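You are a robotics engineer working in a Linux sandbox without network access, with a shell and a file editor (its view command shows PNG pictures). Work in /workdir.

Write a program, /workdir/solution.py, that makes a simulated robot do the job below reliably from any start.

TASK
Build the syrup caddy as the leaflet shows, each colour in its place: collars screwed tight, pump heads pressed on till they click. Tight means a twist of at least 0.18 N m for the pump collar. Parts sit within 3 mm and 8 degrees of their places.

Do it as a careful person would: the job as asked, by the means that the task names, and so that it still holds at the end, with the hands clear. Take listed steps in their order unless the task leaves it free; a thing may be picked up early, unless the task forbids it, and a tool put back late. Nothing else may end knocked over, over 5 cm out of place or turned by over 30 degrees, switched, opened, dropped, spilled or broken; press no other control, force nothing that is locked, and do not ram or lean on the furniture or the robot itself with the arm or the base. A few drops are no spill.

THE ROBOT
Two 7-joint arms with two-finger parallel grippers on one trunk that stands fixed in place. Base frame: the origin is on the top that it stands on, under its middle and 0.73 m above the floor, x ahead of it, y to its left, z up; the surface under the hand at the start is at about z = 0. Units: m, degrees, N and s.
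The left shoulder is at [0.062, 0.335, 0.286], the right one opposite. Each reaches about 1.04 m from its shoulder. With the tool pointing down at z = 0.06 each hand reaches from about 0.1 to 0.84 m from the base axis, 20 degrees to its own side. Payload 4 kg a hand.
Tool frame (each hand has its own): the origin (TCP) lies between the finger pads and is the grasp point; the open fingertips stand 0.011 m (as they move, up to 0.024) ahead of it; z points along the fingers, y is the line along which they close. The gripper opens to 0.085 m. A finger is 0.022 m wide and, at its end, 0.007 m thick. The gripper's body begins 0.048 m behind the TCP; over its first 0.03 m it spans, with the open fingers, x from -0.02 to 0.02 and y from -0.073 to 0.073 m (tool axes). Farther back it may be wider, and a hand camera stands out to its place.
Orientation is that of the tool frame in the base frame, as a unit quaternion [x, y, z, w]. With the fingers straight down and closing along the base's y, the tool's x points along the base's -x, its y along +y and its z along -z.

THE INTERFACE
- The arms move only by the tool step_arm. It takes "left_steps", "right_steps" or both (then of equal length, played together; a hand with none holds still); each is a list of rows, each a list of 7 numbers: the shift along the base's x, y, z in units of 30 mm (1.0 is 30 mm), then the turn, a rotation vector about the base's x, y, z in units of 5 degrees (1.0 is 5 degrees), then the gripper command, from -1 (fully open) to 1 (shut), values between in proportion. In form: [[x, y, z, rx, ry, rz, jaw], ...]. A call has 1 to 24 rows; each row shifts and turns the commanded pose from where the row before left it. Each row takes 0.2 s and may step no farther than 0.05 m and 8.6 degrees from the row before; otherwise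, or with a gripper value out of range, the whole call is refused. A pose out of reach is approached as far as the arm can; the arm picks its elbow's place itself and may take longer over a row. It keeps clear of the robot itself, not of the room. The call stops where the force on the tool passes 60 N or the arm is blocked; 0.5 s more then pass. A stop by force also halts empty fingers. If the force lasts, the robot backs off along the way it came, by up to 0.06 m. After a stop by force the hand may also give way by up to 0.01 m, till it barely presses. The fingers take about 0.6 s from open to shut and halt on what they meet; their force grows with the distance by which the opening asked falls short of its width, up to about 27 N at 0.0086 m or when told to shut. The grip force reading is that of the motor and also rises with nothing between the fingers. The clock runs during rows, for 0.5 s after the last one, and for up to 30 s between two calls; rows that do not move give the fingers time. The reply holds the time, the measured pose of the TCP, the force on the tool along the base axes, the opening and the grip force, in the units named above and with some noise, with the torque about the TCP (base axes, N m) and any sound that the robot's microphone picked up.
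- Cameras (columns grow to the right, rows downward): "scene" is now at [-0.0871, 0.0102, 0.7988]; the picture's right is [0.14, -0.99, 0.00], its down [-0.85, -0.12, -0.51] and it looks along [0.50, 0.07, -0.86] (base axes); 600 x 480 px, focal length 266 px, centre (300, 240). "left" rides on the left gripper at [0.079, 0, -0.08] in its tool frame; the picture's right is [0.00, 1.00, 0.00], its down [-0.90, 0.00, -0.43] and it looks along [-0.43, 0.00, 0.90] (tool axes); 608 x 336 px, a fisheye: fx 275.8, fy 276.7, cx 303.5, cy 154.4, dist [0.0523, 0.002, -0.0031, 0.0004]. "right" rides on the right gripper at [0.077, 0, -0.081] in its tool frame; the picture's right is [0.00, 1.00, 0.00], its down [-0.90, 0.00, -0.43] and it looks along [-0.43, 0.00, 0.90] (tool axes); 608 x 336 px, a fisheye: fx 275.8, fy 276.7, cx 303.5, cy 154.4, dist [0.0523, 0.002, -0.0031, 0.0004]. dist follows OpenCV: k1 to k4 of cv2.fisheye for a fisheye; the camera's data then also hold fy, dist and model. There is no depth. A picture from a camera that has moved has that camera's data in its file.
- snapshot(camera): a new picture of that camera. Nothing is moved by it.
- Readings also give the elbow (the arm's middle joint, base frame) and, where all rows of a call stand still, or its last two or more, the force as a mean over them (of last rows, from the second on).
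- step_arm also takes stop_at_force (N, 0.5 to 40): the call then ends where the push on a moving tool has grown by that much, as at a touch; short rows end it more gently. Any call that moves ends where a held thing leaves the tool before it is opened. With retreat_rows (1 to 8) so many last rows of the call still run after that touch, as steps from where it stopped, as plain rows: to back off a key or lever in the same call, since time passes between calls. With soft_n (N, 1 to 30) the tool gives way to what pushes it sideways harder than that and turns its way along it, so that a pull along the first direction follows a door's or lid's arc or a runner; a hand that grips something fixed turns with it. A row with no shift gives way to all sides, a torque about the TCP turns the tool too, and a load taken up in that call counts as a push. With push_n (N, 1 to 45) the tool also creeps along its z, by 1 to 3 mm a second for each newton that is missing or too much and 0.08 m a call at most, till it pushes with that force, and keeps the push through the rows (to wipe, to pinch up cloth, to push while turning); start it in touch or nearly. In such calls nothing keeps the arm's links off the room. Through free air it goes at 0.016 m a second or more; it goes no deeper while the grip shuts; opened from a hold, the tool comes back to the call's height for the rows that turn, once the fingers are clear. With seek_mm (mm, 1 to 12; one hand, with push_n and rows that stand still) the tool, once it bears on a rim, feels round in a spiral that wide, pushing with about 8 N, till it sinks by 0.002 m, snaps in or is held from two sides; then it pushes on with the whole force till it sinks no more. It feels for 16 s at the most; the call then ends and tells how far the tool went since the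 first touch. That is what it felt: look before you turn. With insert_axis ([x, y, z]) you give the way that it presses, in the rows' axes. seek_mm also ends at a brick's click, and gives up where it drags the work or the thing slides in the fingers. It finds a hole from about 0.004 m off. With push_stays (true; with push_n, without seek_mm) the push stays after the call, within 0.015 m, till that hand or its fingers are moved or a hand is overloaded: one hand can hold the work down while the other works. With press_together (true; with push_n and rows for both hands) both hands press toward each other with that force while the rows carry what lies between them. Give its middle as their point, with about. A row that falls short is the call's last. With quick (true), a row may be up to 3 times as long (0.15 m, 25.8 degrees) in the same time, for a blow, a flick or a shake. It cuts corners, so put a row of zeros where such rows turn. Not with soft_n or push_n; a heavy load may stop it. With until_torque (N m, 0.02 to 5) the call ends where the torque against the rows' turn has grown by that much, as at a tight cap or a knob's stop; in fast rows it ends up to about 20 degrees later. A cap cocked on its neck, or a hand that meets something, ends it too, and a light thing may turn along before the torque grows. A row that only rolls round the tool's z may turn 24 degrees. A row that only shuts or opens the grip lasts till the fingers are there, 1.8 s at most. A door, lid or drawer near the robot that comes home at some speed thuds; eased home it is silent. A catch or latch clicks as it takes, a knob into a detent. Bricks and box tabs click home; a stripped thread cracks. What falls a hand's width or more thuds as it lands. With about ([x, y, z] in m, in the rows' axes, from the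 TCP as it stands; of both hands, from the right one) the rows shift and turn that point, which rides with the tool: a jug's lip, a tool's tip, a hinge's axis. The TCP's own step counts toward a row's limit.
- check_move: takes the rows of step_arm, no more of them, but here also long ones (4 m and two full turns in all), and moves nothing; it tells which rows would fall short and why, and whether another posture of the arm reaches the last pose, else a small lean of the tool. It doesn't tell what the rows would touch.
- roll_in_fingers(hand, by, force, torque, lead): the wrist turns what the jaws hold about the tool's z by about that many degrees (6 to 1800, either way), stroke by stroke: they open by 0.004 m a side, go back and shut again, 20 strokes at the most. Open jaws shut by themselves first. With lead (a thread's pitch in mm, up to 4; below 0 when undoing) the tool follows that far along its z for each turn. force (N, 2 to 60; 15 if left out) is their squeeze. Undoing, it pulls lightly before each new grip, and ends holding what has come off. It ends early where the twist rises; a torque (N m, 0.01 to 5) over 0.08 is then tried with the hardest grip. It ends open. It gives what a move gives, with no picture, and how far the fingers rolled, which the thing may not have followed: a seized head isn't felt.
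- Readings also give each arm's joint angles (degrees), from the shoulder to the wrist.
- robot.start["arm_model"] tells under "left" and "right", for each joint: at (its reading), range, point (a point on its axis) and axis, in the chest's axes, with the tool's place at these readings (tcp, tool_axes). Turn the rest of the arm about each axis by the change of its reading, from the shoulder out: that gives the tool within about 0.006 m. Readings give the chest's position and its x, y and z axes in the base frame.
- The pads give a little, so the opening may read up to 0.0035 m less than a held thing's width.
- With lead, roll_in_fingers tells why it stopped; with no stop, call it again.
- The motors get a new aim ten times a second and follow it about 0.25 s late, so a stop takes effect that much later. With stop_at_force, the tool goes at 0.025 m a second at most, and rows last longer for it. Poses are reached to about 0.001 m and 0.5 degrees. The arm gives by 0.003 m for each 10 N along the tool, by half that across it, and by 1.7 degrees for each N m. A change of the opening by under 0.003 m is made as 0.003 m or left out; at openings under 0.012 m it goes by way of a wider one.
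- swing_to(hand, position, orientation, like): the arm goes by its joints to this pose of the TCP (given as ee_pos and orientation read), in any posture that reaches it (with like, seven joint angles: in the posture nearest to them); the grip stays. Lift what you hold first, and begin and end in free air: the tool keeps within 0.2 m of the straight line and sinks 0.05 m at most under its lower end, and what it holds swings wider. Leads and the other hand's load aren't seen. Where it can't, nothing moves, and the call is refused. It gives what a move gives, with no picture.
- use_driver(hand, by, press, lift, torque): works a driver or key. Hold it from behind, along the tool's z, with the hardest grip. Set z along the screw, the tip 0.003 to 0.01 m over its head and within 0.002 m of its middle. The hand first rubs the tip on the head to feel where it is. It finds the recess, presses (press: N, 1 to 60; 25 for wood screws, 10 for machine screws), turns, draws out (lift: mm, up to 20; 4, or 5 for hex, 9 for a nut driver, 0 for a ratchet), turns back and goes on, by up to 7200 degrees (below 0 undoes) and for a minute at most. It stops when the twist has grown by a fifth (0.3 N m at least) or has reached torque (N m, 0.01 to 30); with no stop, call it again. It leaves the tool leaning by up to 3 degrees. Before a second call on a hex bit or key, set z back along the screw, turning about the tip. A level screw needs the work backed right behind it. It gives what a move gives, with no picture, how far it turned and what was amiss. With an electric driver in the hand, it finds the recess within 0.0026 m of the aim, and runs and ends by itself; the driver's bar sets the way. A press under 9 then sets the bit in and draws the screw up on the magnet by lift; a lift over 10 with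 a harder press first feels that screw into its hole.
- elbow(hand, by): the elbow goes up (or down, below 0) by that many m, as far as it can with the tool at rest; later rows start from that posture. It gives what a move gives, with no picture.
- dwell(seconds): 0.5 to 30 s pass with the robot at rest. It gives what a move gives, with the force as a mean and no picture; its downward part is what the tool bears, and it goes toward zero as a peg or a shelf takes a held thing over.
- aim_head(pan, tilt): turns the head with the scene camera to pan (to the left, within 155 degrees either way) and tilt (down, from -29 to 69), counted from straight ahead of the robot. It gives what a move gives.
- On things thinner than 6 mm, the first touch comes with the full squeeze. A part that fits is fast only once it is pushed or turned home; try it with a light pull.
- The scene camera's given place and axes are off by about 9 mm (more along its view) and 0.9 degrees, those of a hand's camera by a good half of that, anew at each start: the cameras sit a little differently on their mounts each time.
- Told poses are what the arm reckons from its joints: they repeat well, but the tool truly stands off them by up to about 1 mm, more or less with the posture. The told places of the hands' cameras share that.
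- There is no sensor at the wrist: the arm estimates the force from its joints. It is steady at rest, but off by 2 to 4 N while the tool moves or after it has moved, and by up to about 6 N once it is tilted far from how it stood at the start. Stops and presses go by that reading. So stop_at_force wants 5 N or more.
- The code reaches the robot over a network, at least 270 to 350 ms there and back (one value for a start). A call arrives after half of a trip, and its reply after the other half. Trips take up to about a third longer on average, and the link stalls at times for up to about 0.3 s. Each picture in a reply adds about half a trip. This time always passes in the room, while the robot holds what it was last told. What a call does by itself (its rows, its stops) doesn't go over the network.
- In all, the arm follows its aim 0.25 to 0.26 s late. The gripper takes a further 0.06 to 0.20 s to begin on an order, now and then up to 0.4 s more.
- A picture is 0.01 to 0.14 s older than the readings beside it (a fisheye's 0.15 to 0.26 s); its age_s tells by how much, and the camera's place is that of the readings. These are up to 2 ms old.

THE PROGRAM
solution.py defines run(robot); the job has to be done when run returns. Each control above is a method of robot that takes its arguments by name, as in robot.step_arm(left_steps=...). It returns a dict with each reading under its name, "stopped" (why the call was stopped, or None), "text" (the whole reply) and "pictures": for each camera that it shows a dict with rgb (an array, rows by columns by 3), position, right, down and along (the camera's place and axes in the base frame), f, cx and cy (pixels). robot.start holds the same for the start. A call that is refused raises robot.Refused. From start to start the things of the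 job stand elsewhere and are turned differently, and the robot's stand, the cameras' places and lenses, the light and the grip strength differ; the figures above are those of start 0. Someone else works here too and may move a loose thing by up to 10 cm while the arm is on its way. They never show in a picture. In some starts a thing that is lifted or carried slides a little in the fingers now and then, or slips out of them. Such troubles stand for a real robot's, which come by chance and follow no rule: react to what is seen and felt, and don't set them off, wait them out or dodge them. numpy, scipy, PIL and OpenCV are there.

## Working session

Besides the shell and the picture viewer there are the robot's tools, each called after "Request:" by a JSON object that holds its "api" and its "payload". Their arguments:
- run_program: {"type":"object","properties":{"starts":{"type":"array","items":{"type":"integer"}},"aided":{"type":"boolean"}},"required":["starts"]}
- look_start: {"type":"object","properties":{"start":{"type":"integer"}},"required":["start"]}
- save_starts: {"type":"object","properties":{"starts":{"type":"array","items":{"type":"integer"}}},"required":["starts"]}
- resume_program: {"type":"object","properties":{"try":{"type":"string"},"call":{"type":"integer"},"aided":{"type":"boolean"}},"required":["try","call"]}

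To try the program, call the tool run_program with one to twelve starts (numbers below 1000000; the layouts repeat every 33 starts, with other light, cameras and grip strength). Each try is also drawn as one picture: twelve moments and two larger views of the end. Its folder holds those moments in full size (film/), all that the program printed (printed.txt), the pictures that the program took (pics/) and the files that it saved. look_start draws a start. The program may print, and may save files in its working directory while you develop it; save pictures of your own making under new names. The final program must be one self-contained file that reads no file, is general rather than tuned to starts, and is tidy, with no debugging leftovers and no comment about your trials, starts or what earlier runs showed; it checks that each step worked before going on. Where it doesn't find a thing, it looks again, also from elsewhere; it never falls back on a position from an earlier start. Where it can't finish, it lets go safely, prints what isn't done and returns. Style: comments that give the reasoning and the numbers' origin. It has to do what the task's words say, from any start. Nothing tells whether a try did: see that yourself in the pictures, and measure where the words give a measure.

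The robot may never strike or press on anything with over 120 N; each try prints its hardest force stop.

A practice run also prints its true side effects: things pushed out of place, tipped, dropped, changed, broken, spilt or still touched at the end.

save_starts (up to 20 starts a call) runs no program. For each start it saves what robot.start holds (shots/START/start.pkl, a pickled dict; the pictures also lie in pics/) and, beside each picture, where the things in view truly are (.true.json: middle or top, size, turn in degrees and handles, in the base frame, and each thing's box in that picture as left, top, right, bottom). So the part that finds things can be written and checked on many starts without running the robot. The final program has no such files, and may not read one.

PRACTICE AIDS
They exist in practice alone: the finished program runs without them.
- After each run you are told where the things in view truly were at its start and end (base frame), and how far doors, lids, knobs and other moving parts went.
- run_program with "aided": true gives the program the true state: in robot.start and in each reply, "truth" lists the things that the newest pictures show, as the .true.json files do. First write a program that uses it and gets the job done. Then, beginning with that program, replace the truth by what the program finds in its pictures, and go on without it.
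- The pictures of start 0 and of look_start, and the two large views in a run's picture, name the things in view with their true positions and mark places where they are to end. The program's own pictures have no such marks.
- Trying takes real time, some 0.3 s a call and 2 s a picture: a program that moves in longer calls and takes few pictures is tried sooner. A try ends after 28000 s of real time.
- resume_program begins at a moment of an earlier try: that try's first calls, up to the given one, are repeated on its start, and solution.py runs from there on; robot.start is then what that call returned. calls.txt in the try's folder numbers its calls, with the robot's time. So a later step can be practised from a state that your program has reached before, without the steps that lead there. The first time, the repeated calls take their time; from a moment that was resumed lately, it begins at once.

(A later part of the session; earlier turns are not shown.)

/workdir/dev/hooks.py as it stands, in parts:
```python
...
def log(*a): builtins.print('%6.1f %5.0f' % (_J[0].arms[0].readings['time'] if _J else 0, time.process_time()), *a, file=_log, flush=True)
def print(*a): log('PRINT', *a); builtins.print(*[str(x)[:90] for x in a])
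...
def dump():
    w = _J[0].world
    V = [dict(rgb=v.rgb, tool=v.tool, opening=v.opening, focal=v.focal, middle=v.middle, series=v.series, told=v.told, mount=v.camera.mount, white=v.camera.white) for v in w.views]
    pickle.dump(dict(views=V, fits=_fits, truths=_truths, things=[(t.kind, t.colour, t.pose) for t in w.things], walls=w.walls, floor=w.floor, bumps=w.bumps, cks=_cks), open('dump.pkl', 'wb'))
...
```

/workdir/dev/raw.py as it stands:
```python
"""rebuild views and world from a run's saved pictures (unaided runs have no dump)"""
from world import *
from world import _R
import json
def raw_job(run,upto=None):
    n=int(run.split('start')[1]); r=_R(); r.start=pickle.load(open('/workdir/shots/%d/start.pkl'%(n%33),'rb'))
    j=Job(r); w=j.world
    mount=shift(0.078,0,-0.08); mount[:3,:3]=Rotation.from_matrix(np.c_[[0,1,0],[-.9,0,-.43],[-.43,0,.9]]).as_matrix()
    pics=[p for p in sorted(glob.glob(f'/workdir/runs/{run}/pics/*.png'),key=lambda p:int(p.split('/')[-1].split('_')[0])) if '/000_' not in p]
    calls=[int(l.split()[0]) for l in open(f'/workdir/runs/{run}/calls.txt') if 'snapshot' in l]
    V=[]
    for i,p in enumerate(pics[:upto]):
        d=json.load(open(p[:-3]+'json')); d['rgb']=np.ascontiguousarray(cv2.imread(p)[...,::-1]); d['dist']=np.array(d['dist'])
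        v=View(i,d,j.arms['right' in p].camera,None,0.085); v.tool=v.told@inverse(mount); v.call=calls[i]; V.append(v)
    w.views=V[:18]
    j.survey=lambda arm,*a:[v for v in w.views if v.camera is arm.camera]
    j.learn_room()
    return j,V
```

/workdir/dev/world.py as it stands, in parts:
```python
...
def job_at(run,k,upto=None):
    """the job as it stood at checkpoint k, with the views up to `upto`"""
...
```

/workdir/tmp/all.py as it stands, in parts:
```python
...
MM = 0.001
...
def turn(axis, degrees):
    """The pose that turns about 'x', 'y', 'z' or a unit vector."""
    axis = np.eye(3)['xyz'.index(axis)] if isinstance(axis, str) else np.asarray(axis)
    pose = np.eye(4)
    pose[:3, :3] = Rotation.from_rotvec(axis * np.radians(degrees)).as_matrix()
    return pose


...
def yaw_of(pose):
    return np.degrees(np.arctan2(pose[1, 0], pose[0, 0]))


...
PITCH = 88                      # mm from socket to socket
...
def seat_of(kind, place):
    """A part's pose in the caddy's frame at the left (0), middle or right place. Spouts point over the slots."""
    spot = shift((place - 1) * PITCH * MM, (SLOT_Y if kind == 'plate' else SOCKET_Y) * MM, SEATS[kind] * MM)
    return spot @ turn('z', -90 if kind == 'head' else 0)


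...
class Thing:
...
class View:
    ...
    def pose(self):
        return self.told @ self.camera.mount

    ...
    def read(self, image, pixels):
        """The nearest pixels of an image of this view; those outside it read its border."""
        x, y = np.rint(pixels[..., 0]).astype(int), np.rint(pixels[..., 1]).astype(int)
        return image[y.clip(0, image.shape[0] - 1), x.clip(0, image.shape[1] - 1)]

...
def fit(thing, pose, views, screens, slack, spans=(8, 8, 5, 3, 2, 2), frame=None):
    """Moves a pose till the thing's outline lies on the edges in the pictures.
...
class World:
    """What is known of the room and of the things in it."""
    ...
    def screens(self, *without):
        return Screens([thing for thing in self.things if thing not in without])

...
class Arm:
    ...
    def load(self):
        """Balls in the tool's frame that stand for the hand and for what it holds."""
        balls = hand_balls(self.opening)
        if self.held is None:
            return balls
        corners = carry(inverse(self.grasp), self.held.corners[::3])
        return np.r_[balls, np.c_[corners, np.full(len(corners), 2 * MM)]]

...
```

```bash
cd /workdir/dev; grep -n -A3 "'head':" ../src/p1*.py | head -12; cat > spout3.py <<'EOF'
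from spout import *
T2={217:(-90,-90,-84,-88),218:(-90,-89,-89,-96),220:(-75,-74,-82,-75),222:(-90,-97,-90,-91),224:(-92,-91,-93,-100),226:(-95,-95,-103,-94),228:(-102,-110,-102,-102),229:(-90,-92,-83,-91),
219:(-90,-83,-90,-91),223:(-92,-93,-85,-91),225:(-116,-109,-116,-116),230:(-89,-88,-92,-96)}
def prep2(n):
    f=f'/workdir/tmp/rev_{n}.pkl'
    if os.path.exists(f): return pickle.load(open(f,'rb'))
    run=f'044_start{n}'; D=load(run); L=open(f'/workdir/runs/{run}/log.txt').read().split('\n')
    i=next(i for i,l in enumerate(L) if 'REVIEW' in l); last=int([l for l in L[:i] if l.strip()][-1].split()[1])
    j,D=job_at(run,len(D['cks'])-1,9999); w=j.world; V=D['V']; V=V[-5:-2] if n in(219,223,225,230) else V[-3:]
    for p in j.parts:
        p.pose=w.caddy.pose@(seat_of(p.kind,round(p.seat[0,3]/PITCH/MM)+1))
    out=(w.things,j.parts,w.caddy,V); pickle.dump(out,open(f,'wb')); return out
def cases():
    for n,t in {**T,**T2}.items():
        things,parts,caddy,V=(prep if n in T else prep2)(n); w=World(); w.things=things
        for k,p in enumerate([p for p in parts if p.kind=='head']):
            yield n,p,V,w.screens(p),(t[1+k]-90-yaw_of(p.pose)+180)%360-180
if __name__=='__main__':
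    turns=np.arange(-14,15,2); R=[]
    for n,p,V,S,tr in cases():
        A=[];B=[]; spout=Thing('spout',p.colour,shape=p.shape[3:])
        for v in V:
            A.append([fit(p,p.pose@turn('z',b),[v],S,(3,3,1,1,1,.1),(5,3,2,2))[1] for b in turns])
            body=Thing('head',p.colour,shape=p.shape[:3]); q,_=fit(body,p.pose,[v],S,(3,3,1,.1,.1,.1),(5,3,2,2))
            B.append([fit(spout,q@turn('z',b),[v],S,(.3,.3,.3,.1,.1,.1),(2,))[1] for b in turns])
        R.append((n,p.colour,tr,np.array(A),np.array(B)))
    pickle.dump(R,open('/workdir/tmp/spR.pkl','wb'))
    for k in(3,4):
        e=[]
        for r in R:
            s=r[k].sum(0); w=(s-np.percentile(s,70)).clip(0); e.append(w@turns/w.sum()-r[2])
        e=np.array(e); print(k,'sd',e.std().round(2),[(r[0],r[1],round(r[2]),round(x,1)) for r,x in zip(R,e) if abs(x)>2])
EOF
time python3 spout3.py 2>&1 | sed 's/np.float64//g' | tail
```

```text
18:    'head': [Prism(0, 13, 21.5), Prism(13, 21, 28), Prism(21, 23, 28, top=(24.5, 24.5, 12.25)),
19-             Prism(14.5, 20, 30, 7, x=25)],
20-    'plate': [Prism(0, 36, 46, 4)],
21-    'caddy': [Prism(0, 12, 270, 110)]
--
38:    'head': [(Prism(23, 23, 24.5), UP), (Prism(0, 0, 21.5), -UP), (Prism(0, 0, 9), -UP)],
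39-    'plate': [(Prism(36, 36, 46, 4), UP)],
40-    'caddy': [(Prism(12, 12, 270, 110), UP)]
41-             + [(Prism(45, 45, 54, 54, x=k * PITCH, y=SOCKET_Y), UP) for k in (-1, 0, 1)]
--
45:SYMMETRY = {'bottle': 4, 'pump': 24, 'collar': 24, 'head': 1, 'plate': 2}   # round parts are tried every 15 degrees
46-HOLDERS = {'pump': 'tube', 'plate': 'stand'}    # what these parts stand in at the start
3 sd 0.87 [(206, 'lime', 1, (3.4)), (211, 'lime', 0, (-2.2))]
4 sd 1.34 [(211, 'lime', 0, (9.4)), (224, 'ginger', -7, (2.0)), (228, 'lime', -8, (2.1))]
real	1m23.207s
user	1m17.255s
sys	0m1.252s
```

```bash
cd /workdir; ls; wc -l src/*; cat src/p7_job.py
```

```text
dev
pics
runs
shots
solution.py
src
start0
tmp
   142 src/p0_geometry.py
   122 src/p1_things.py
   135 src/p2_view.py
   294 src/p3_fit.py
   397 src/p4_world.py
   286 src/p5_arm.py
   382 src/p6_plan.py
   702 src/p7_job.py
  2460 total


# ----------------------------------------------------------------------------------------- the job

# The left hand's survey poses (x, y, z, yaw, pitch); the right hand takes their mirror images. They cover its
# half of the top from several sides, and most of them show the leaflet, whose print the calibration feeds on.
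SURVEY = [(0.42, 0.06, 0.24, -10, 22), (0.40, 0.10, 0.27, 0, 0), (0.33, 0.03, 0.23, -15, -12),
          (0.42, 0.29, 0.30, 10, 0), (0.45, 0.00, 0.26, 55, 10), (0.33, 0.22, 0.29, 95, 0),
          (0.36, 0.30, 0.29, 170, 0), (0.30, 0.08, 0.27, -170, 0), (0.42, 0.20, 0.27, -65, 5)]
# A search for a lost part also looks back past the shoulder, on either side of it.
BEHIND = [(0.20, 0.12, 0.27, 165, 5), (0.26, 0.40, 0.27, -165, 10)]

# How far each kind goes into or over its counterpart (mm), and how far above that it stops for a picture:
# high enough for the camera to see past it.
DEPTH = {'bottle': 32, 'pump': 96, 'collar': 46, 'head': 10, 'plate': 9}
HOVER = {'bottle': 15, 'pump': 15, 'collar': 35, 'head': 35, 'plate': 20}
# The push that it gets (N), and how far above its place it may stop (mm): its own weight then takes it home.
PUSH = {'bottle': 15, 'pump': 8, 'collar': 8, 'head': 20, 'plate': 8}
SHORT = {'bottle': 15, 'pump': 15, 'collar': 4, 'head': 7, 'plate': 3.5}
UNSEEN = 7 * MM         # a slide along the fingers up to this long looks much like none
THREAD = 9 * MM         # three turns of 3 mm
LOOSE = {'collar': THREAD, 'head': 6 * MM}      # how much higher these sit till they are made fast
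TIGHT = 0.28            # N m: the 0.18 that is asked for and a margin for the wrist's estimate

# Slack of a held part along the tool's axes. One picture tells depth and lean poorly, and the grasp tells them well.
AS_GRASPED = (1.5, 1, 0.7, 1, 1.5, 4)
SLID = (3, 0.7, 4, 1.5, 10, 8)      # the pads leave a part free in their own plane,
ROCKED = (3, 1.5, 4, 4, 8, 6)       # and a bottle can also rock on its round shoulder


def nearest_alike(kind, pose, former):
    """Of the poses that the part's symmetry makes alike, the one nearest to a former pose."""
    between = pose[:3, :3].T @ former[:3, :3]
    angle = np.degrees(np.arctan2(between[1, 0] - between[0, 1], between[0, 0] + between[1, 1]))
    step = 360 / SYMMETRY[kind] if SYMMETRY[kind] < 24 else 0.01
    return pose @ turn('z', step * round(angle / step))


def is_edge_on(part, view):
    """Whether this is a plate that is seen along its faces: many poses in its own plane then look alike."""
    return part.kind == 'plate' and abs(unit(view.eye - part.centre) @ part.pose[:3, 1]) < 0.2


class Job:
    def __init__(self, robot):
        self.world, readings = World(), dict(robot.start)
        self.arms = left, right = [Arm(name, robot, readings, self.world) for name in ('left', 'right')]
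        left.other, right.other = right, left
        self.planner = Planner(self.world, self.arms)
        self.parts = []
        # The robot's own fixed parts: the two shoulder columns and the scene camera's pole between them.
        self.world.things += [rod(arm.chain.shoulder * (1, 1, 0), arm.chain.shoulder, 100) for arm in self.arms]
        self.world.things.append(rod(np.zeros(3), np.array([-0.06, 0, 0.9]), 100))

    # ------------------------------------------------------------------------------------ finding

    def survey(self, arm, poses, aside=0):
        """Takes a picture from each of the poses, turned `aside` by so many degrees."""
        arm.other.rest()
        arm.rise()
        views = []
        for x, y, z, yaw, pitch in poses:
            with contextlib.suppress(Barred):
                arm.travel(arm.raised(tool_pose(x, y * arm.side, z, yaw * arm.side + aside, pitch)))
                views.append(self.look(arm))
        return views

    def study_leaflet(self):
        """Calibrates the cameras and reads the leaflet; if that fails, it tries again from other sides."""
        for aside in (0, 20, -20):
            try:
                spots = [calibrate(self.survey(arm, SURVEY, aside)) for arm in self.arms]
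                self.world.read_leaflet(np.concatenate(spots))
                return
            except Trouble as trouble:
                print(f'Looking again: {trouble}.')
        raise Trouble("the leaflet can't be read")

    def learn_room(self):
        world = self.world
        self.study_leaflet()
        world.map_room()
        world.caddy = Thing('caddy', 'metal')
        self.parts = [Thing(kind, {'pump': 'white', 'collar': 'black'}.get(kind, colour), seat=seat_of(kind, place))
                      for kind in SEATS for place, colour in enumerate(world.order)]
        # The big things come first, so that it is known what they hide.
        by_size = 'bottle', 'pump', 'head', 'plate', 'collar'
        for thing in [world.caddy] + sorted(self.parts, key=lambda part: by_size.index(part.kind)):
            thing.sure = self.recognise(thing) > 0.45
            if thing.pose is not None and in_holder(thing, thing.pose):
                world.things.append(Thing(HOLDERS[thing.kind], 'grey', upright(thing.pose)))

    def recognise(self, thing, anyhow=False, near=None):
        """Gives the thing the pose that best fits the pictures since it last moved; returns how well it fits."""
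        world = self.world
        if thing in world.things:
            world.things.remove(thing)
        views = world.views[thing.since:]
        found = [world.find_caddy(thing, views) if thing is world.caddy
                 else world.find_part(thing, views, anyhow, near)]
        if thing.pose is not None and thing is not world.caddy:
            # A part that has slipped may have dropped back into its holder, or into its place.
            feet = world.empty_holders(thing) + [moved(world.caddy.pose @ thing.seat, LOOSE.get(thing.kind, 0.0) * UP)]
            found += [world.fit_standing(thing, foot, views)
                      for foot in feet if norm((foot - thing.pose)[:2, 3]) < 0.06]
            found.append(world.doubted(thing, *world.refit(thing, views), views))
            if max(share for _, share in found) < 0.4:
                pose, share = world.find_part(thing, views, anyhow, near, behind=True)
                found += [(pose, share)] * (share > 0.35)
        pose, share = max(found, key=lambda one: one[1])
        if pose is not None:
            self.place(thing, pose)
            world.things.append(thing)
        return share

    def place(self, thing, pose):
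        """Notes a new pose. What is built into the caddy goes with it."""
        if thing is self.world.caddy and thing.pose is not None:
            for part in self.parts:
                if part.built:
                    part.pose = pose @ inverse(thing.pose) @ part.pose
        thing.pose = pose

    def lose(self, thing):
        thing.sure, thing.since = False, len(self.world.views)

    def is_gone(self, part, view):
        """Whether a picture plainly shows the part's place, but not its colour there. A pump is too thin to tell."""
        inside = [part.middle + out * (part.corners - part.middle) for out in (0.5, 0.85)]
        probes = carry(part.pose, np.concatenate(inside))
        pixels = view.project(probes)
        shown = (view.read(view.clear, pixels) > 0) & ~self.world.screens(part).hide(probes, view.eye)
        in_plain_view = part.kind != 'pump' and norm(part.centre - view.eye) < 0.35 and shown.mean() > 0.7
        return in_plain_view and view.read(view.mask(part.colour), pixels[shown]).mean() < 15

    def look(self, arm):
        """Takes a picture, and notes loose parts that are no longer where it should show them."""
        view = arm.look()
        if arm.held is not None:
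            view.cover(arm.held)
        for part in self.loose():
            if view.number > part.found + 2 and self.is_gone(part, view):
                part.sure, part.since = False, view.number
        return view

    def holder_of(self, part):
        return next((arm for arm in self.arms if arm.held is part), None)

    def loose(self):
        """The parts that are known to wait somewhere on the top."""
        return [part for part in self.parts if part.sure and not part.built and not self.holder_of(part)]

    def lookers(self, y):
        """The arms to look with, the nearer first. An arm with a load looks itself rather than wait high up."""
        return [arm for arm in self.arms if arm.held is not None] or sorted(self.arms, key=lambda arm: -arm.side * y)

    def look_at(self, spot):
        """Three pictures of a spot from as different sides as can be reached."""
        world = self.world
        for arm in self.lookers(spot[1]):
            tools = np.array([tool_pose(0, 0, 0, yaw, pitch)
                              for yaw in range(0, 360, 20) for pitch in (-20, 0, 15, 30)])
            # This ray, in the tool's frame, passes well above the fingertips in the picture.
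            eye, ray = np.array([0.079, 0, -0.08]), tools[:, :3, :3] @ np.array([-0.25, 0, 0.97])
            tools = moved(tools, spot - 0.22 * ray - carry(tools, eye[None])[:, 0])
            tools = moved(tools, ray * ((arm.raised(tools) - tools)[:, 2, 3] / ray[:, 2])[:, None])
            joints, room = arm.chain.solve(tools)
            balls = np.concatenate([arm.chain.balls(joints)[1], carry_balls(tools, arm.load())], 1)
            obstacles = [thing for thing in world.things if thing is not arm.held] + arm.other.parked
            screens = Screens([thing for thing in world.things if thing.distance(spot) > 0.02])
            eyes = carry(tools, eye[None])[:, 0]
            worth = np.array([-9.0 if screens.hide(spot[None], one)[0] else -2 * norm(one - spot) for one in eyes])
            worth[(room < 5) | (world.clearance(balls, obstacles) < 0.02)] = -9
            if np.sum(worth > -9) < 3:
                continue
            arm.other.rest()
            arm.rise()
            earlier = [spot - view.eye for view in world.views[-3:] if norm(spot - view.eye) < 0.35] or [-UP]
            first = len(world.views)
            for _ in range(6):
                novelty = np.min([angle_between(ray, one) for one in earlier], 0).clip(None, 50) / 40
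                best = np.argmax(worth + novelty - 0.1 * np.abs(joints - arm.joints).max(1))
                if worth[best] == -9 or len(world.views) == first + 3:
                    break
                worth[best] = -9
                earlier.append(ray[best])
                with contextlib.suppress(Barred):
                    arm.travel(tools[best])
                    self.look(arm)
            return

    def find(self, thing):
        """Looks for a thing where it is thought to be, then all over the top, and last wherever it seems to be."""
        share, last = 0.0, None if thing.pose is None else thing.centre
        surveyors = self.lookers(0 if thing.pose is None else thing.pose[1, 3])
        for count, surveyor in enumerate([None, None, *surveyors, None]):
            if surveyor:
                self.survey(surveyor, SURVEY + BEHIND)
                self.recognise(thing)
            if thing.pose is not None:
                spot = thing.centre * (1, 1, 0) + min(thing.centre[2], 0.04) * UP
                self.look_at(spot)
                share = self.recognise(thing, True, last if count < 2 else None)
                if share > (0.3 if thing.kind == 'plate' else 0.4) and norm((thing.centre - spot)[:2]) < 0.08:
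                    break
        thing.sure = share > 0.3
        if not thing.sure:
            raise Trouble(f"the {thing} can't be found")
        thing.found, thing.built = len(self.world.views), thing.built and self.is_at_place(thing)

    def find_missing(self):
        for thing in [self.world.caddy] + self.parts:
            if not thing.sure:
                self.find(thing)

    def confirm(self, part, view):
        """Refines a part's pose with a close picture. False if it isn't there."""
        world = self.world
        screens = world.screens(part)
        if in_holder(part, part.pose):
            pose, _ = world.fit_standing(part, upright(part.pose), world.views[part.since:])
            # A plate that is gripped askew stays so, and one fit puts only some 5 degrees right.
            starts = [pose @ turn('z', by) for by in ((0, -9, 9) if part.kind == 'plate' else (0,))]
            pose, share = max((fit(part, start, [view], screens, (3, 3, 0.3, 0.5, 0.5, 4), (5, 3, 2, 2))
                               for start in starts), key=lambda one: one[1])
        else:
            seen, share = fit(part, part.pose, [view], screens, (5, 5, 1, 3, 3, 10))
            if share < 0.2 or norm(carry(seen, part.middle) - part.centre) > 10 * MM:
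                return False
            views = world.views[part.since:]
            pose, _ = max(world.fit_at(part, part.centre, views), world.refit(part, views), key=lambda one: one[1])
            # The other pictures settle how it rests; this one shares the hand's own error and settles where.
            pose, share = fit(part, pose, [view], screens, (3, 3, 0.3, 0.5, 0.5, 5), (3, 3, 2, 2))
        if share > 0.2:
            part.pose = nearest_alike(part.kind, pose, part.pose)
        return share > 0.2

    def measure_held(self, arm):
        """Takes a picture and finds from it how the part sits in the fingers, where it may have slid or swung."""
        part, view, bare = arm.held, arm.look(), Screens([])
        pose, share = fit(part, part.pose, [view], bare, AS_GRASPED, (8, 5, 3, 2, 2), arm.tool)
        slack = ROCKED if part.kind == 'bottle' else SLID
        other, better = search(part, part.pose, view, bare, slack, arm.tool)
        if better < 0.5 or share < 0.35:
            pads = shift(z=0.01)
            starts = [moved(arm.tool @ pads @ turn('y', swung) @ inverse(pads) @ inverse(arm.grasp), -slid * UP)
                      for slid in (0, 0.007, 0.014, 0.021) for swung in (-30, -16, -8, 0, 8, 16, 30)]
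            others = [search(part, start, view, bare, slack, arm.tool, 2) for start in starts]
            other, better = max([(other, better)] + others, key=lambda one: one[1])
        # Even on a part that hasn't moved the free fit gains up to 0.3, by drifting up to 5 mm along the line of sight.
        distance, angle = apart(nearest_alike(part.kind, other, pose), pose)
        # A plate that is held by its ends can stand askew between the pads, which shows from 4 degrees on.
        askew = part.kind == 'plate' and angle_between(other[:3, 0], pose[:3, 0]) > 4
        gone, shifted = 0 < share < 0.15, (distance > UNSEEN or angle > 9 or askew) and not is_edge_on(part, view)
        if better > max(share + 0.2, 0 if gone else 0.45) and (share < 0.3 or shifted):
< truncated lines 275-432 >
...moved(tool, -3 * MM * UP), step=0.0025, stop_at_force=force)['stopped']
            if not stopped or before - arm.tool[2, 3] < MM or (arm.tool - tool)[2, 3] < 4 * MM:
                break

    def insert(self, arm, pose, building):
        """Puts the held part into or onto its counterpart and lets go. On a miss it feels round, then looks again."""
        part = arm.held
        depth, short = DEPTH[part.kind] * MM, SHORT[part.kind] * MM
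        rest = THREAD * UP * (part.kind == 'collar')
        for spiral in (4, 6):
            view = self.hover(arm, moved(pose, rest + (depth + HOVER[part.kind] * MM) * UP))
            if building:
                pose = nearest_alike(part.kind, self.measure_seat(part, view), pose)
            aim = moved(pose, rest)
            self.lower(arm, aim, depth, 6 if part.kind == 'head' else PUSH[part.kind])
            felt = False
            if part.kind == 'head' or (part.pose - aim)[2, 3] > short:
                reply = arm.feel_in(PUSH[part.kind], spiral)
                part.fast, felt = 'snap' in str(reply.get('heard')), 'sank' in (reply['stopped'] or '')
            # Where the hand felt it go in, the part may be as much lower as it can slide in the fingers unseen.
            if part.fast or (part.pose - aim)[2, 3] < short + UNSEEN * felt or part.kind == 'head' and self.sticks(arm):
                self.let_go(arm)
                part.pose = aim
                return
            arm.go(moved(aim @ arm.grasp, (depth + 8 * MM) * UP), within=10 * MM, step=0.006)
        arm.mishaps += 1
        if building:
            self.lose(self.world.caddy)
        raise Trouble(f"the {part} doesn't go in")

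    def sticks(self, arm):
        """Whether a head that stopped high is on its stem all the same. If so, the bottle follows a short lift."""
        start, lift = arm.tool, (DEPTH['head'] + 2) * MM * UP
        arm.go(moved(start, lift), within=2 * MM, step=0.003)
        view = arm.look()
        view.cover(arm.held)
        below = [self.part_at(kind, arm.held) for kind in ('bottle', 'collar')]
        screens = self.world.screens(arm.held, self.part_at('pump', arm.held), *below)
        stayed, rose = (sum(fit(part, moved(part.pose, by), [view], screens, (1, 1, 1, 1, 1, 1), (3, 3, 2, 2))[1]
                            for part in below) for by in (0 * lift, lift))
        if rose > stayed:
            arm.line(start, step=0.002, stop_at_force=8)
        return rose > stayed

    def press_head(self, arm, head):
        """Presses a head that sits loose on its stem with the shut fingertips, which can't slide as a grip does."""
        tools = spins(head.pose, 24) @ tool_pose(0, 0, 0.023 + 0.024)  # the head's height and the fingertips' reach
        tool = tools[self.planner.rate(arm, head, moved(tools, 0.01 * UP), np.zeros(len(tools))).argmin()]
        arm.make_ready(0)
        self.come_over(arm, moved(tool, 0.02 * UP))
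        reply = arm.line(moved(tool, -0.014 * UP), step=0.002, stop_at_force=34)
        head.fast = 'snap' in str(reply.get('heard'))
        # The snap may have gone unheard; but a head that bears this push at its place is on.
        head.fast |= bool(reply['stopped']) and (arm.tool - tool)[2, 3] < 2.5 * MM
        arm.go(moved(tool, BACK * UP), within=5 * MM, step=0.015)
        if not head.fast:
            raise Trouble(f"the {head} doesn't snap on")

    def tighten(self, arm, collar):
        """Rolls the collar down its thread till the wrist feels the twist."""
        tools = spins(collar.pose, 24) @ grasps_of('collar')[0].pose
        joints, room = arm.chain.solve(tools)
        tool = tools[np.argmin(np.abs(joints[:, 6]) + 9 * (room < 5))]      # each stroke turns the wrist by 120 degrees
        arm.make_ready(36 * MM + GAP)
        self.come_over(arm, tool @ shift(z=-BACK))
        view = self.look(arm)
        pose, share = fit(collar, collar.pose, [view], self.world.screens(collar), (2, 2, 1, 1, 1, 1), (5, 3, 2, 2))
        if share < 0.2:
            collar.sure = False
            raise Trouble("the collar isn't on its neck")
        tool[:2, 3] = pose[:2, 3]
        arm.go(tool @ shift(z=-BACK), within=MM)
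        arm.go(tool, within=MM, step=0.004, stop_at_force=9)
        rolled = 0.0
        while rolled < 2200 and not collar.fast:
            reply = arm.call('roll_in_fingers', hand=arm.name, by=1200, force=20, torque=TIGHT, lead=3)
            rolled, collar.fast = rolled + max(reply['fingers rolled'], 100), 'torque' in (reply['stopped'] or '')
        self.lose(collar)
        arm.go(arm.tool @ shift(z=-BACK), within=5 * MM, step=0.015)
        if not collar.fast:
            raise Trouble("the collar doesn't get tight")
        collar.pose, collar.sure = self.world.caddy.pose @ collar.seat, True

    def set_down(self, arm, pose):
        part = arm.held
        if in_holder(part, pose):
            self.insert(arm, pose, False)
        else:
            self.hover(arm, moved(pose, 0.03 * UP))
            self.lower(arm, pose, 4 * MM, 6)
            if (part.pose - pose)[2, 3] > 8 * MM:
                raise Trouble(f'something is in the way of the {part}')
            self.let_go(arm)
            part.pose = pose
        self.look(arm)

    def get_rid(self, arm):
        """Frees the hand: on a stage if that can be done, else by laying the part down however it is held."""
        part = arm.held
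        try:
            arm.rise()
            if not arm.astray:
                self.measure_held(arm)
                self.set_down(arm, self.planner.to_go_on(arm, afresh=True)[1])
        except Trouble as trouble:
            print(f'While freeing the hand: {trouble}.')
        if arm.held is not None:
            tool = self.planner.to_be_rid(arm)
            self.come_over(arm, moved(tool, 0.04 * UP))
            arm.line(moved(tool, -0.01 * UP), step=0.0025, stop_at_force=7)
            self.let_go(arm)
            part.sure = False

    def hand_over(self, giver, grasp):
        part, taker = giver.held, giver.other
        pose = self.planner.meeting(giver, grasp)
        taker.rest()
        giver.rise()
        giver.travel(pose @ giver.grasp)
        self.measure_held(giver)
        tool = part.pose @ grasp.pose
        taker.make_ready(grasp.width + GAP)
        taker.travel(tool @ shift(z=-1.5 * BACK))
        self.take(taker, part, grasp, tool)
        self.let_go(giver)
        giver.go(giver.tool @ shift(z=-0.5 * BACK), within=10 * MM)
        giver.rest()
        self.measure_held(taker)

    def is_at_place(self, part, high=0.0):
        """Whether the part is in or on its counterpart, or up to `high` above that.

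        There it is held to a millimetre or so; the 5 mm and 10 degrees only allow for the pictures' error.
        """
        goal = self.world.caddy.pose @ part.seat
        goal = moved(goal, np.clip((part.pose - goal)[2, 3], 0, high) * UP)
        distance, angle = apart(nearest_alike('collar' if part.kind == 'head' else part.kind, part.pose, goal), goal)
        return distance < 5 * MM and angle < 10 and not self.holder_of(part)

    def is_turned(self, head):
        """Whether the spout points amiss: 8 degrees are allowed, of which 3 are kept for the pictures' error."""
        return apart(head.pose, self.world.caddy.pose @ head.seat)[1] > 5

    def bring(self, part):
        """Takes the part and gets it to its place, if need be by way of a stage or of the other hand."""
        if not self.holder_of(part):
            for _ in range(2):
                plan = self.planner.is_stuck(part) and self.planner.to_drag(part)
                if plan:
                    self.drag(part, *plan)
                    self.find_missing()
            # One that stands in a tube or stand has no better place to wait.
            others = [other for other in self.loose() if other is not part and not in_holder(other, other.pose)]
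            other = self.planner.in_the_way(part, others)
            if other is not None:
                self.get_rid(self.pick(other))
        for _ in range(5):
            arm = self.holder_of(part) or self.pick(part)
            self.find_missing()
            way, target = self.planner.to_go_on(arm)
            if way == 'build':
                self.insert(arm, target, True)
                return arm
            (self.hand_over if way == 'pass' else self.set_down)(arm, target)
        raise Trouble(f"the {part} doesn't get to its place")

    def check(self, part, view):
        """Measures a part that has been let go at its place."""
        before = self.world.caddy.pose
        self.measure_seat(part, view)
        if not part.built:      # it may have dragged the caddy along
            part.pose = self.world.caddy.pose @ inverse(before) @ part.pose
        if part.kind == 'head':
            part.pose = turned_to_spout(part, self.world.views[part.since:], self.world.screens(part))
        shown = Thing('pump', 'white', shape=part.shape[3:]) if part.kind == 'pump' else part
        pose, share = fit(shown, part.pose, [view], self.world.screens(part), (2, 2, 1, 2, 2, 6), (5, 3, 2, 2))
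        # The fingers hide much of a collar or head. An empty slot has a plate's outline, but not its colour.
        seen = share > (0.25 if part.kind in LOOSE else 0.4) and not self.is_gone(part, view)
        if seen:
            part.pose = pose
            if is_edge_on(part, view):
                self.find(part)
        if not seen or not self.is_at_place(part, 0.0 if part.fast else LOOSE.get(part.kind, 0.0)):
            part.sure = False
            raise Trouble(f"the {part} doesn't seem to sit right")

    def aim_spout(self, arm, head):
        """Turns a head on its stem till the spout points over the slot."""
        goal = self.world.caddy.pose @ head.seat
        goal[:3, 3] = head.pose[:3, 3]
        grasps = [grasp for grasp in grasps_of('head') if grasp.style[:2] == (0, 0)]
        tools, widths = np.array([grasp.pose for grasp in grasps]), np.array([grasp.width for grasp in grasps])
        costs = sum(self.planner.rate(arm, head, pose @ tools, widths) for pose in (head.pose, goal))
        grasp = grasps[np.argmin(costs + [grasp.cost for grasp in grasps])]
        arm.make_ready(grasp.width + GAP)
        self.come_over(arm, head.pose @ grasp.pose @ shift(z=-BACK))
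        self.take(arm, head, grasp, head.pose @ grasp.pose)
        try:
            arm.go(goal @ grasp.pose)
        finally:
            self.let_go(arm)

    def build_in(self, part):
        """Goes on from wherever the part is now."""
        self.find_missing()
        arm = self.lookers(self.world.caddy.pose[1, 3])[0]
        if not self.is_at_place(part, LOOSE.get(part.kind, 0.0)):
            arm = self.bring(part)
            self.check(part, self.look(arm))
        part.fast &= self.is_at_place(part)
        if part.kind in LOOSE and not part.fast:
            (self.tighten if part.kind == 'collar' else self.press_head)(arm, part)
            self.check(part, self.look(arm))
        if part.kind == 'head' and self.is_turned(part):
            self.aim_spout(arm, part)
            self.check(part, self.look(arm))
            return
        part.built = True

    def review(self):
        """Looks at the finished caddy from three sides; a part that doesn't show at its place counts as not built."""
        world, first = self.world, len(self.world.views)
        self.look_at(world.caddy.pose[:3, 3] + 0.07 * UP)
        views = world.views[first:]
        for part in self.parts if views else ():
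            if part.kind != 'pump':     # little shows of a pump, but its head sits on it
                screens = world.screens(part)
                poses, shares = zip(*(fit(part, part.pose, [view], screens, (3, 3, 1, 1, 1, 8), (5, 3, 2, 2))
                                      for view in views))
                # A part's colour mostly overlaps its silhouette by over 0.1, and an empty place by 0.03 at most.
                overlap = world.patches(part, part.centre, views).overlap(part.pose[None])[0]
                if max(shares) < 0.15 or part.colour in COLOURS and overlap < 0.04:
                    part.built, part.sure, part.since = False, False, first
                elif part.kind == 'head':
                    # The middle one of the three fits has the spout's direction to about 2 degrees.
                    part.pose = part.pose @ turn('z', np.median([yaw_of(inverse(part.pose) @ pose) for pose in poses]))
                    part.pose = turned_to_spout(part, views, screens)
                    part.built = not self.is_turned(part)

    def build(self):
        """The leaflet's steps in their order. Within a step the order is free, so a part that is hemmed in can wait."""
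        self.learn_room()
        # The middle comes last: while its slot is empty, a plate can pass through it from one arm to the other.
        queue = [self.parts[first + place] for first in range(0, len(self.parts), 3) for place in (2, 0, 1)]
        tries, reviewed = dict.fromkeys(queue, 0), False
        while not (reviewed and all(part.built for part in queue)):
            waiting = [part for part in queue if not part.built]
            part = waiting[0] if waiting else None
            if part is not None:
                tries[part] += 1
            try:
                for arm in self.arms:
                    if arm.held is not None and (arm.held is not part or arm.mishaps > 1 or arm.astray):
                        self.get_rid(arm)
                if part is None:
                    reviewed = True
                    self.review()
                else:
                    self.build_in(part)
            except Trouble as trouble:
                print(f'Trying again: {trouble}.')
                for arm in self.arms:
                    arm.mishaps += 1
                if isinstance(trouble, NoWay) and part is not None and not self.holder_of(part):
                    queue.sort(key=lambda other: (list(SEATS).index(other.kind), other is part))
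                    part.sure, self.planner.bold = False, tries[part] > 1
            if part is not None and not part.built and tries[part] > 9:
                raise Trouble(f"the {part} couldn't be built in")
            self.planner.bold &= part is not None and not part.built

    def clear_hands(self):
        for arm in sorted(self.arms, key=lambda arm: arm.held is None):
            try:
                if arm.held is not None:
                    self.get_rid(arm)
                arm.rest()
            except Trouble as trouble:
                print(f'While clearing the hands: {trouble}.')


def run(robot):
    job = Job(robot)
    try:
        job.build()
        print('The caddy is built.')
    except Trouble as trouble:
        missing = [f"{part.kind} ({job.part_at('bottle', part).colour})" for part in job.parts if not part.built]
        print(f'Stopped: {trouble}. Not done:', ', '.join(missing) or 'the whole job')
    finally:
        job.clear_hands()
```

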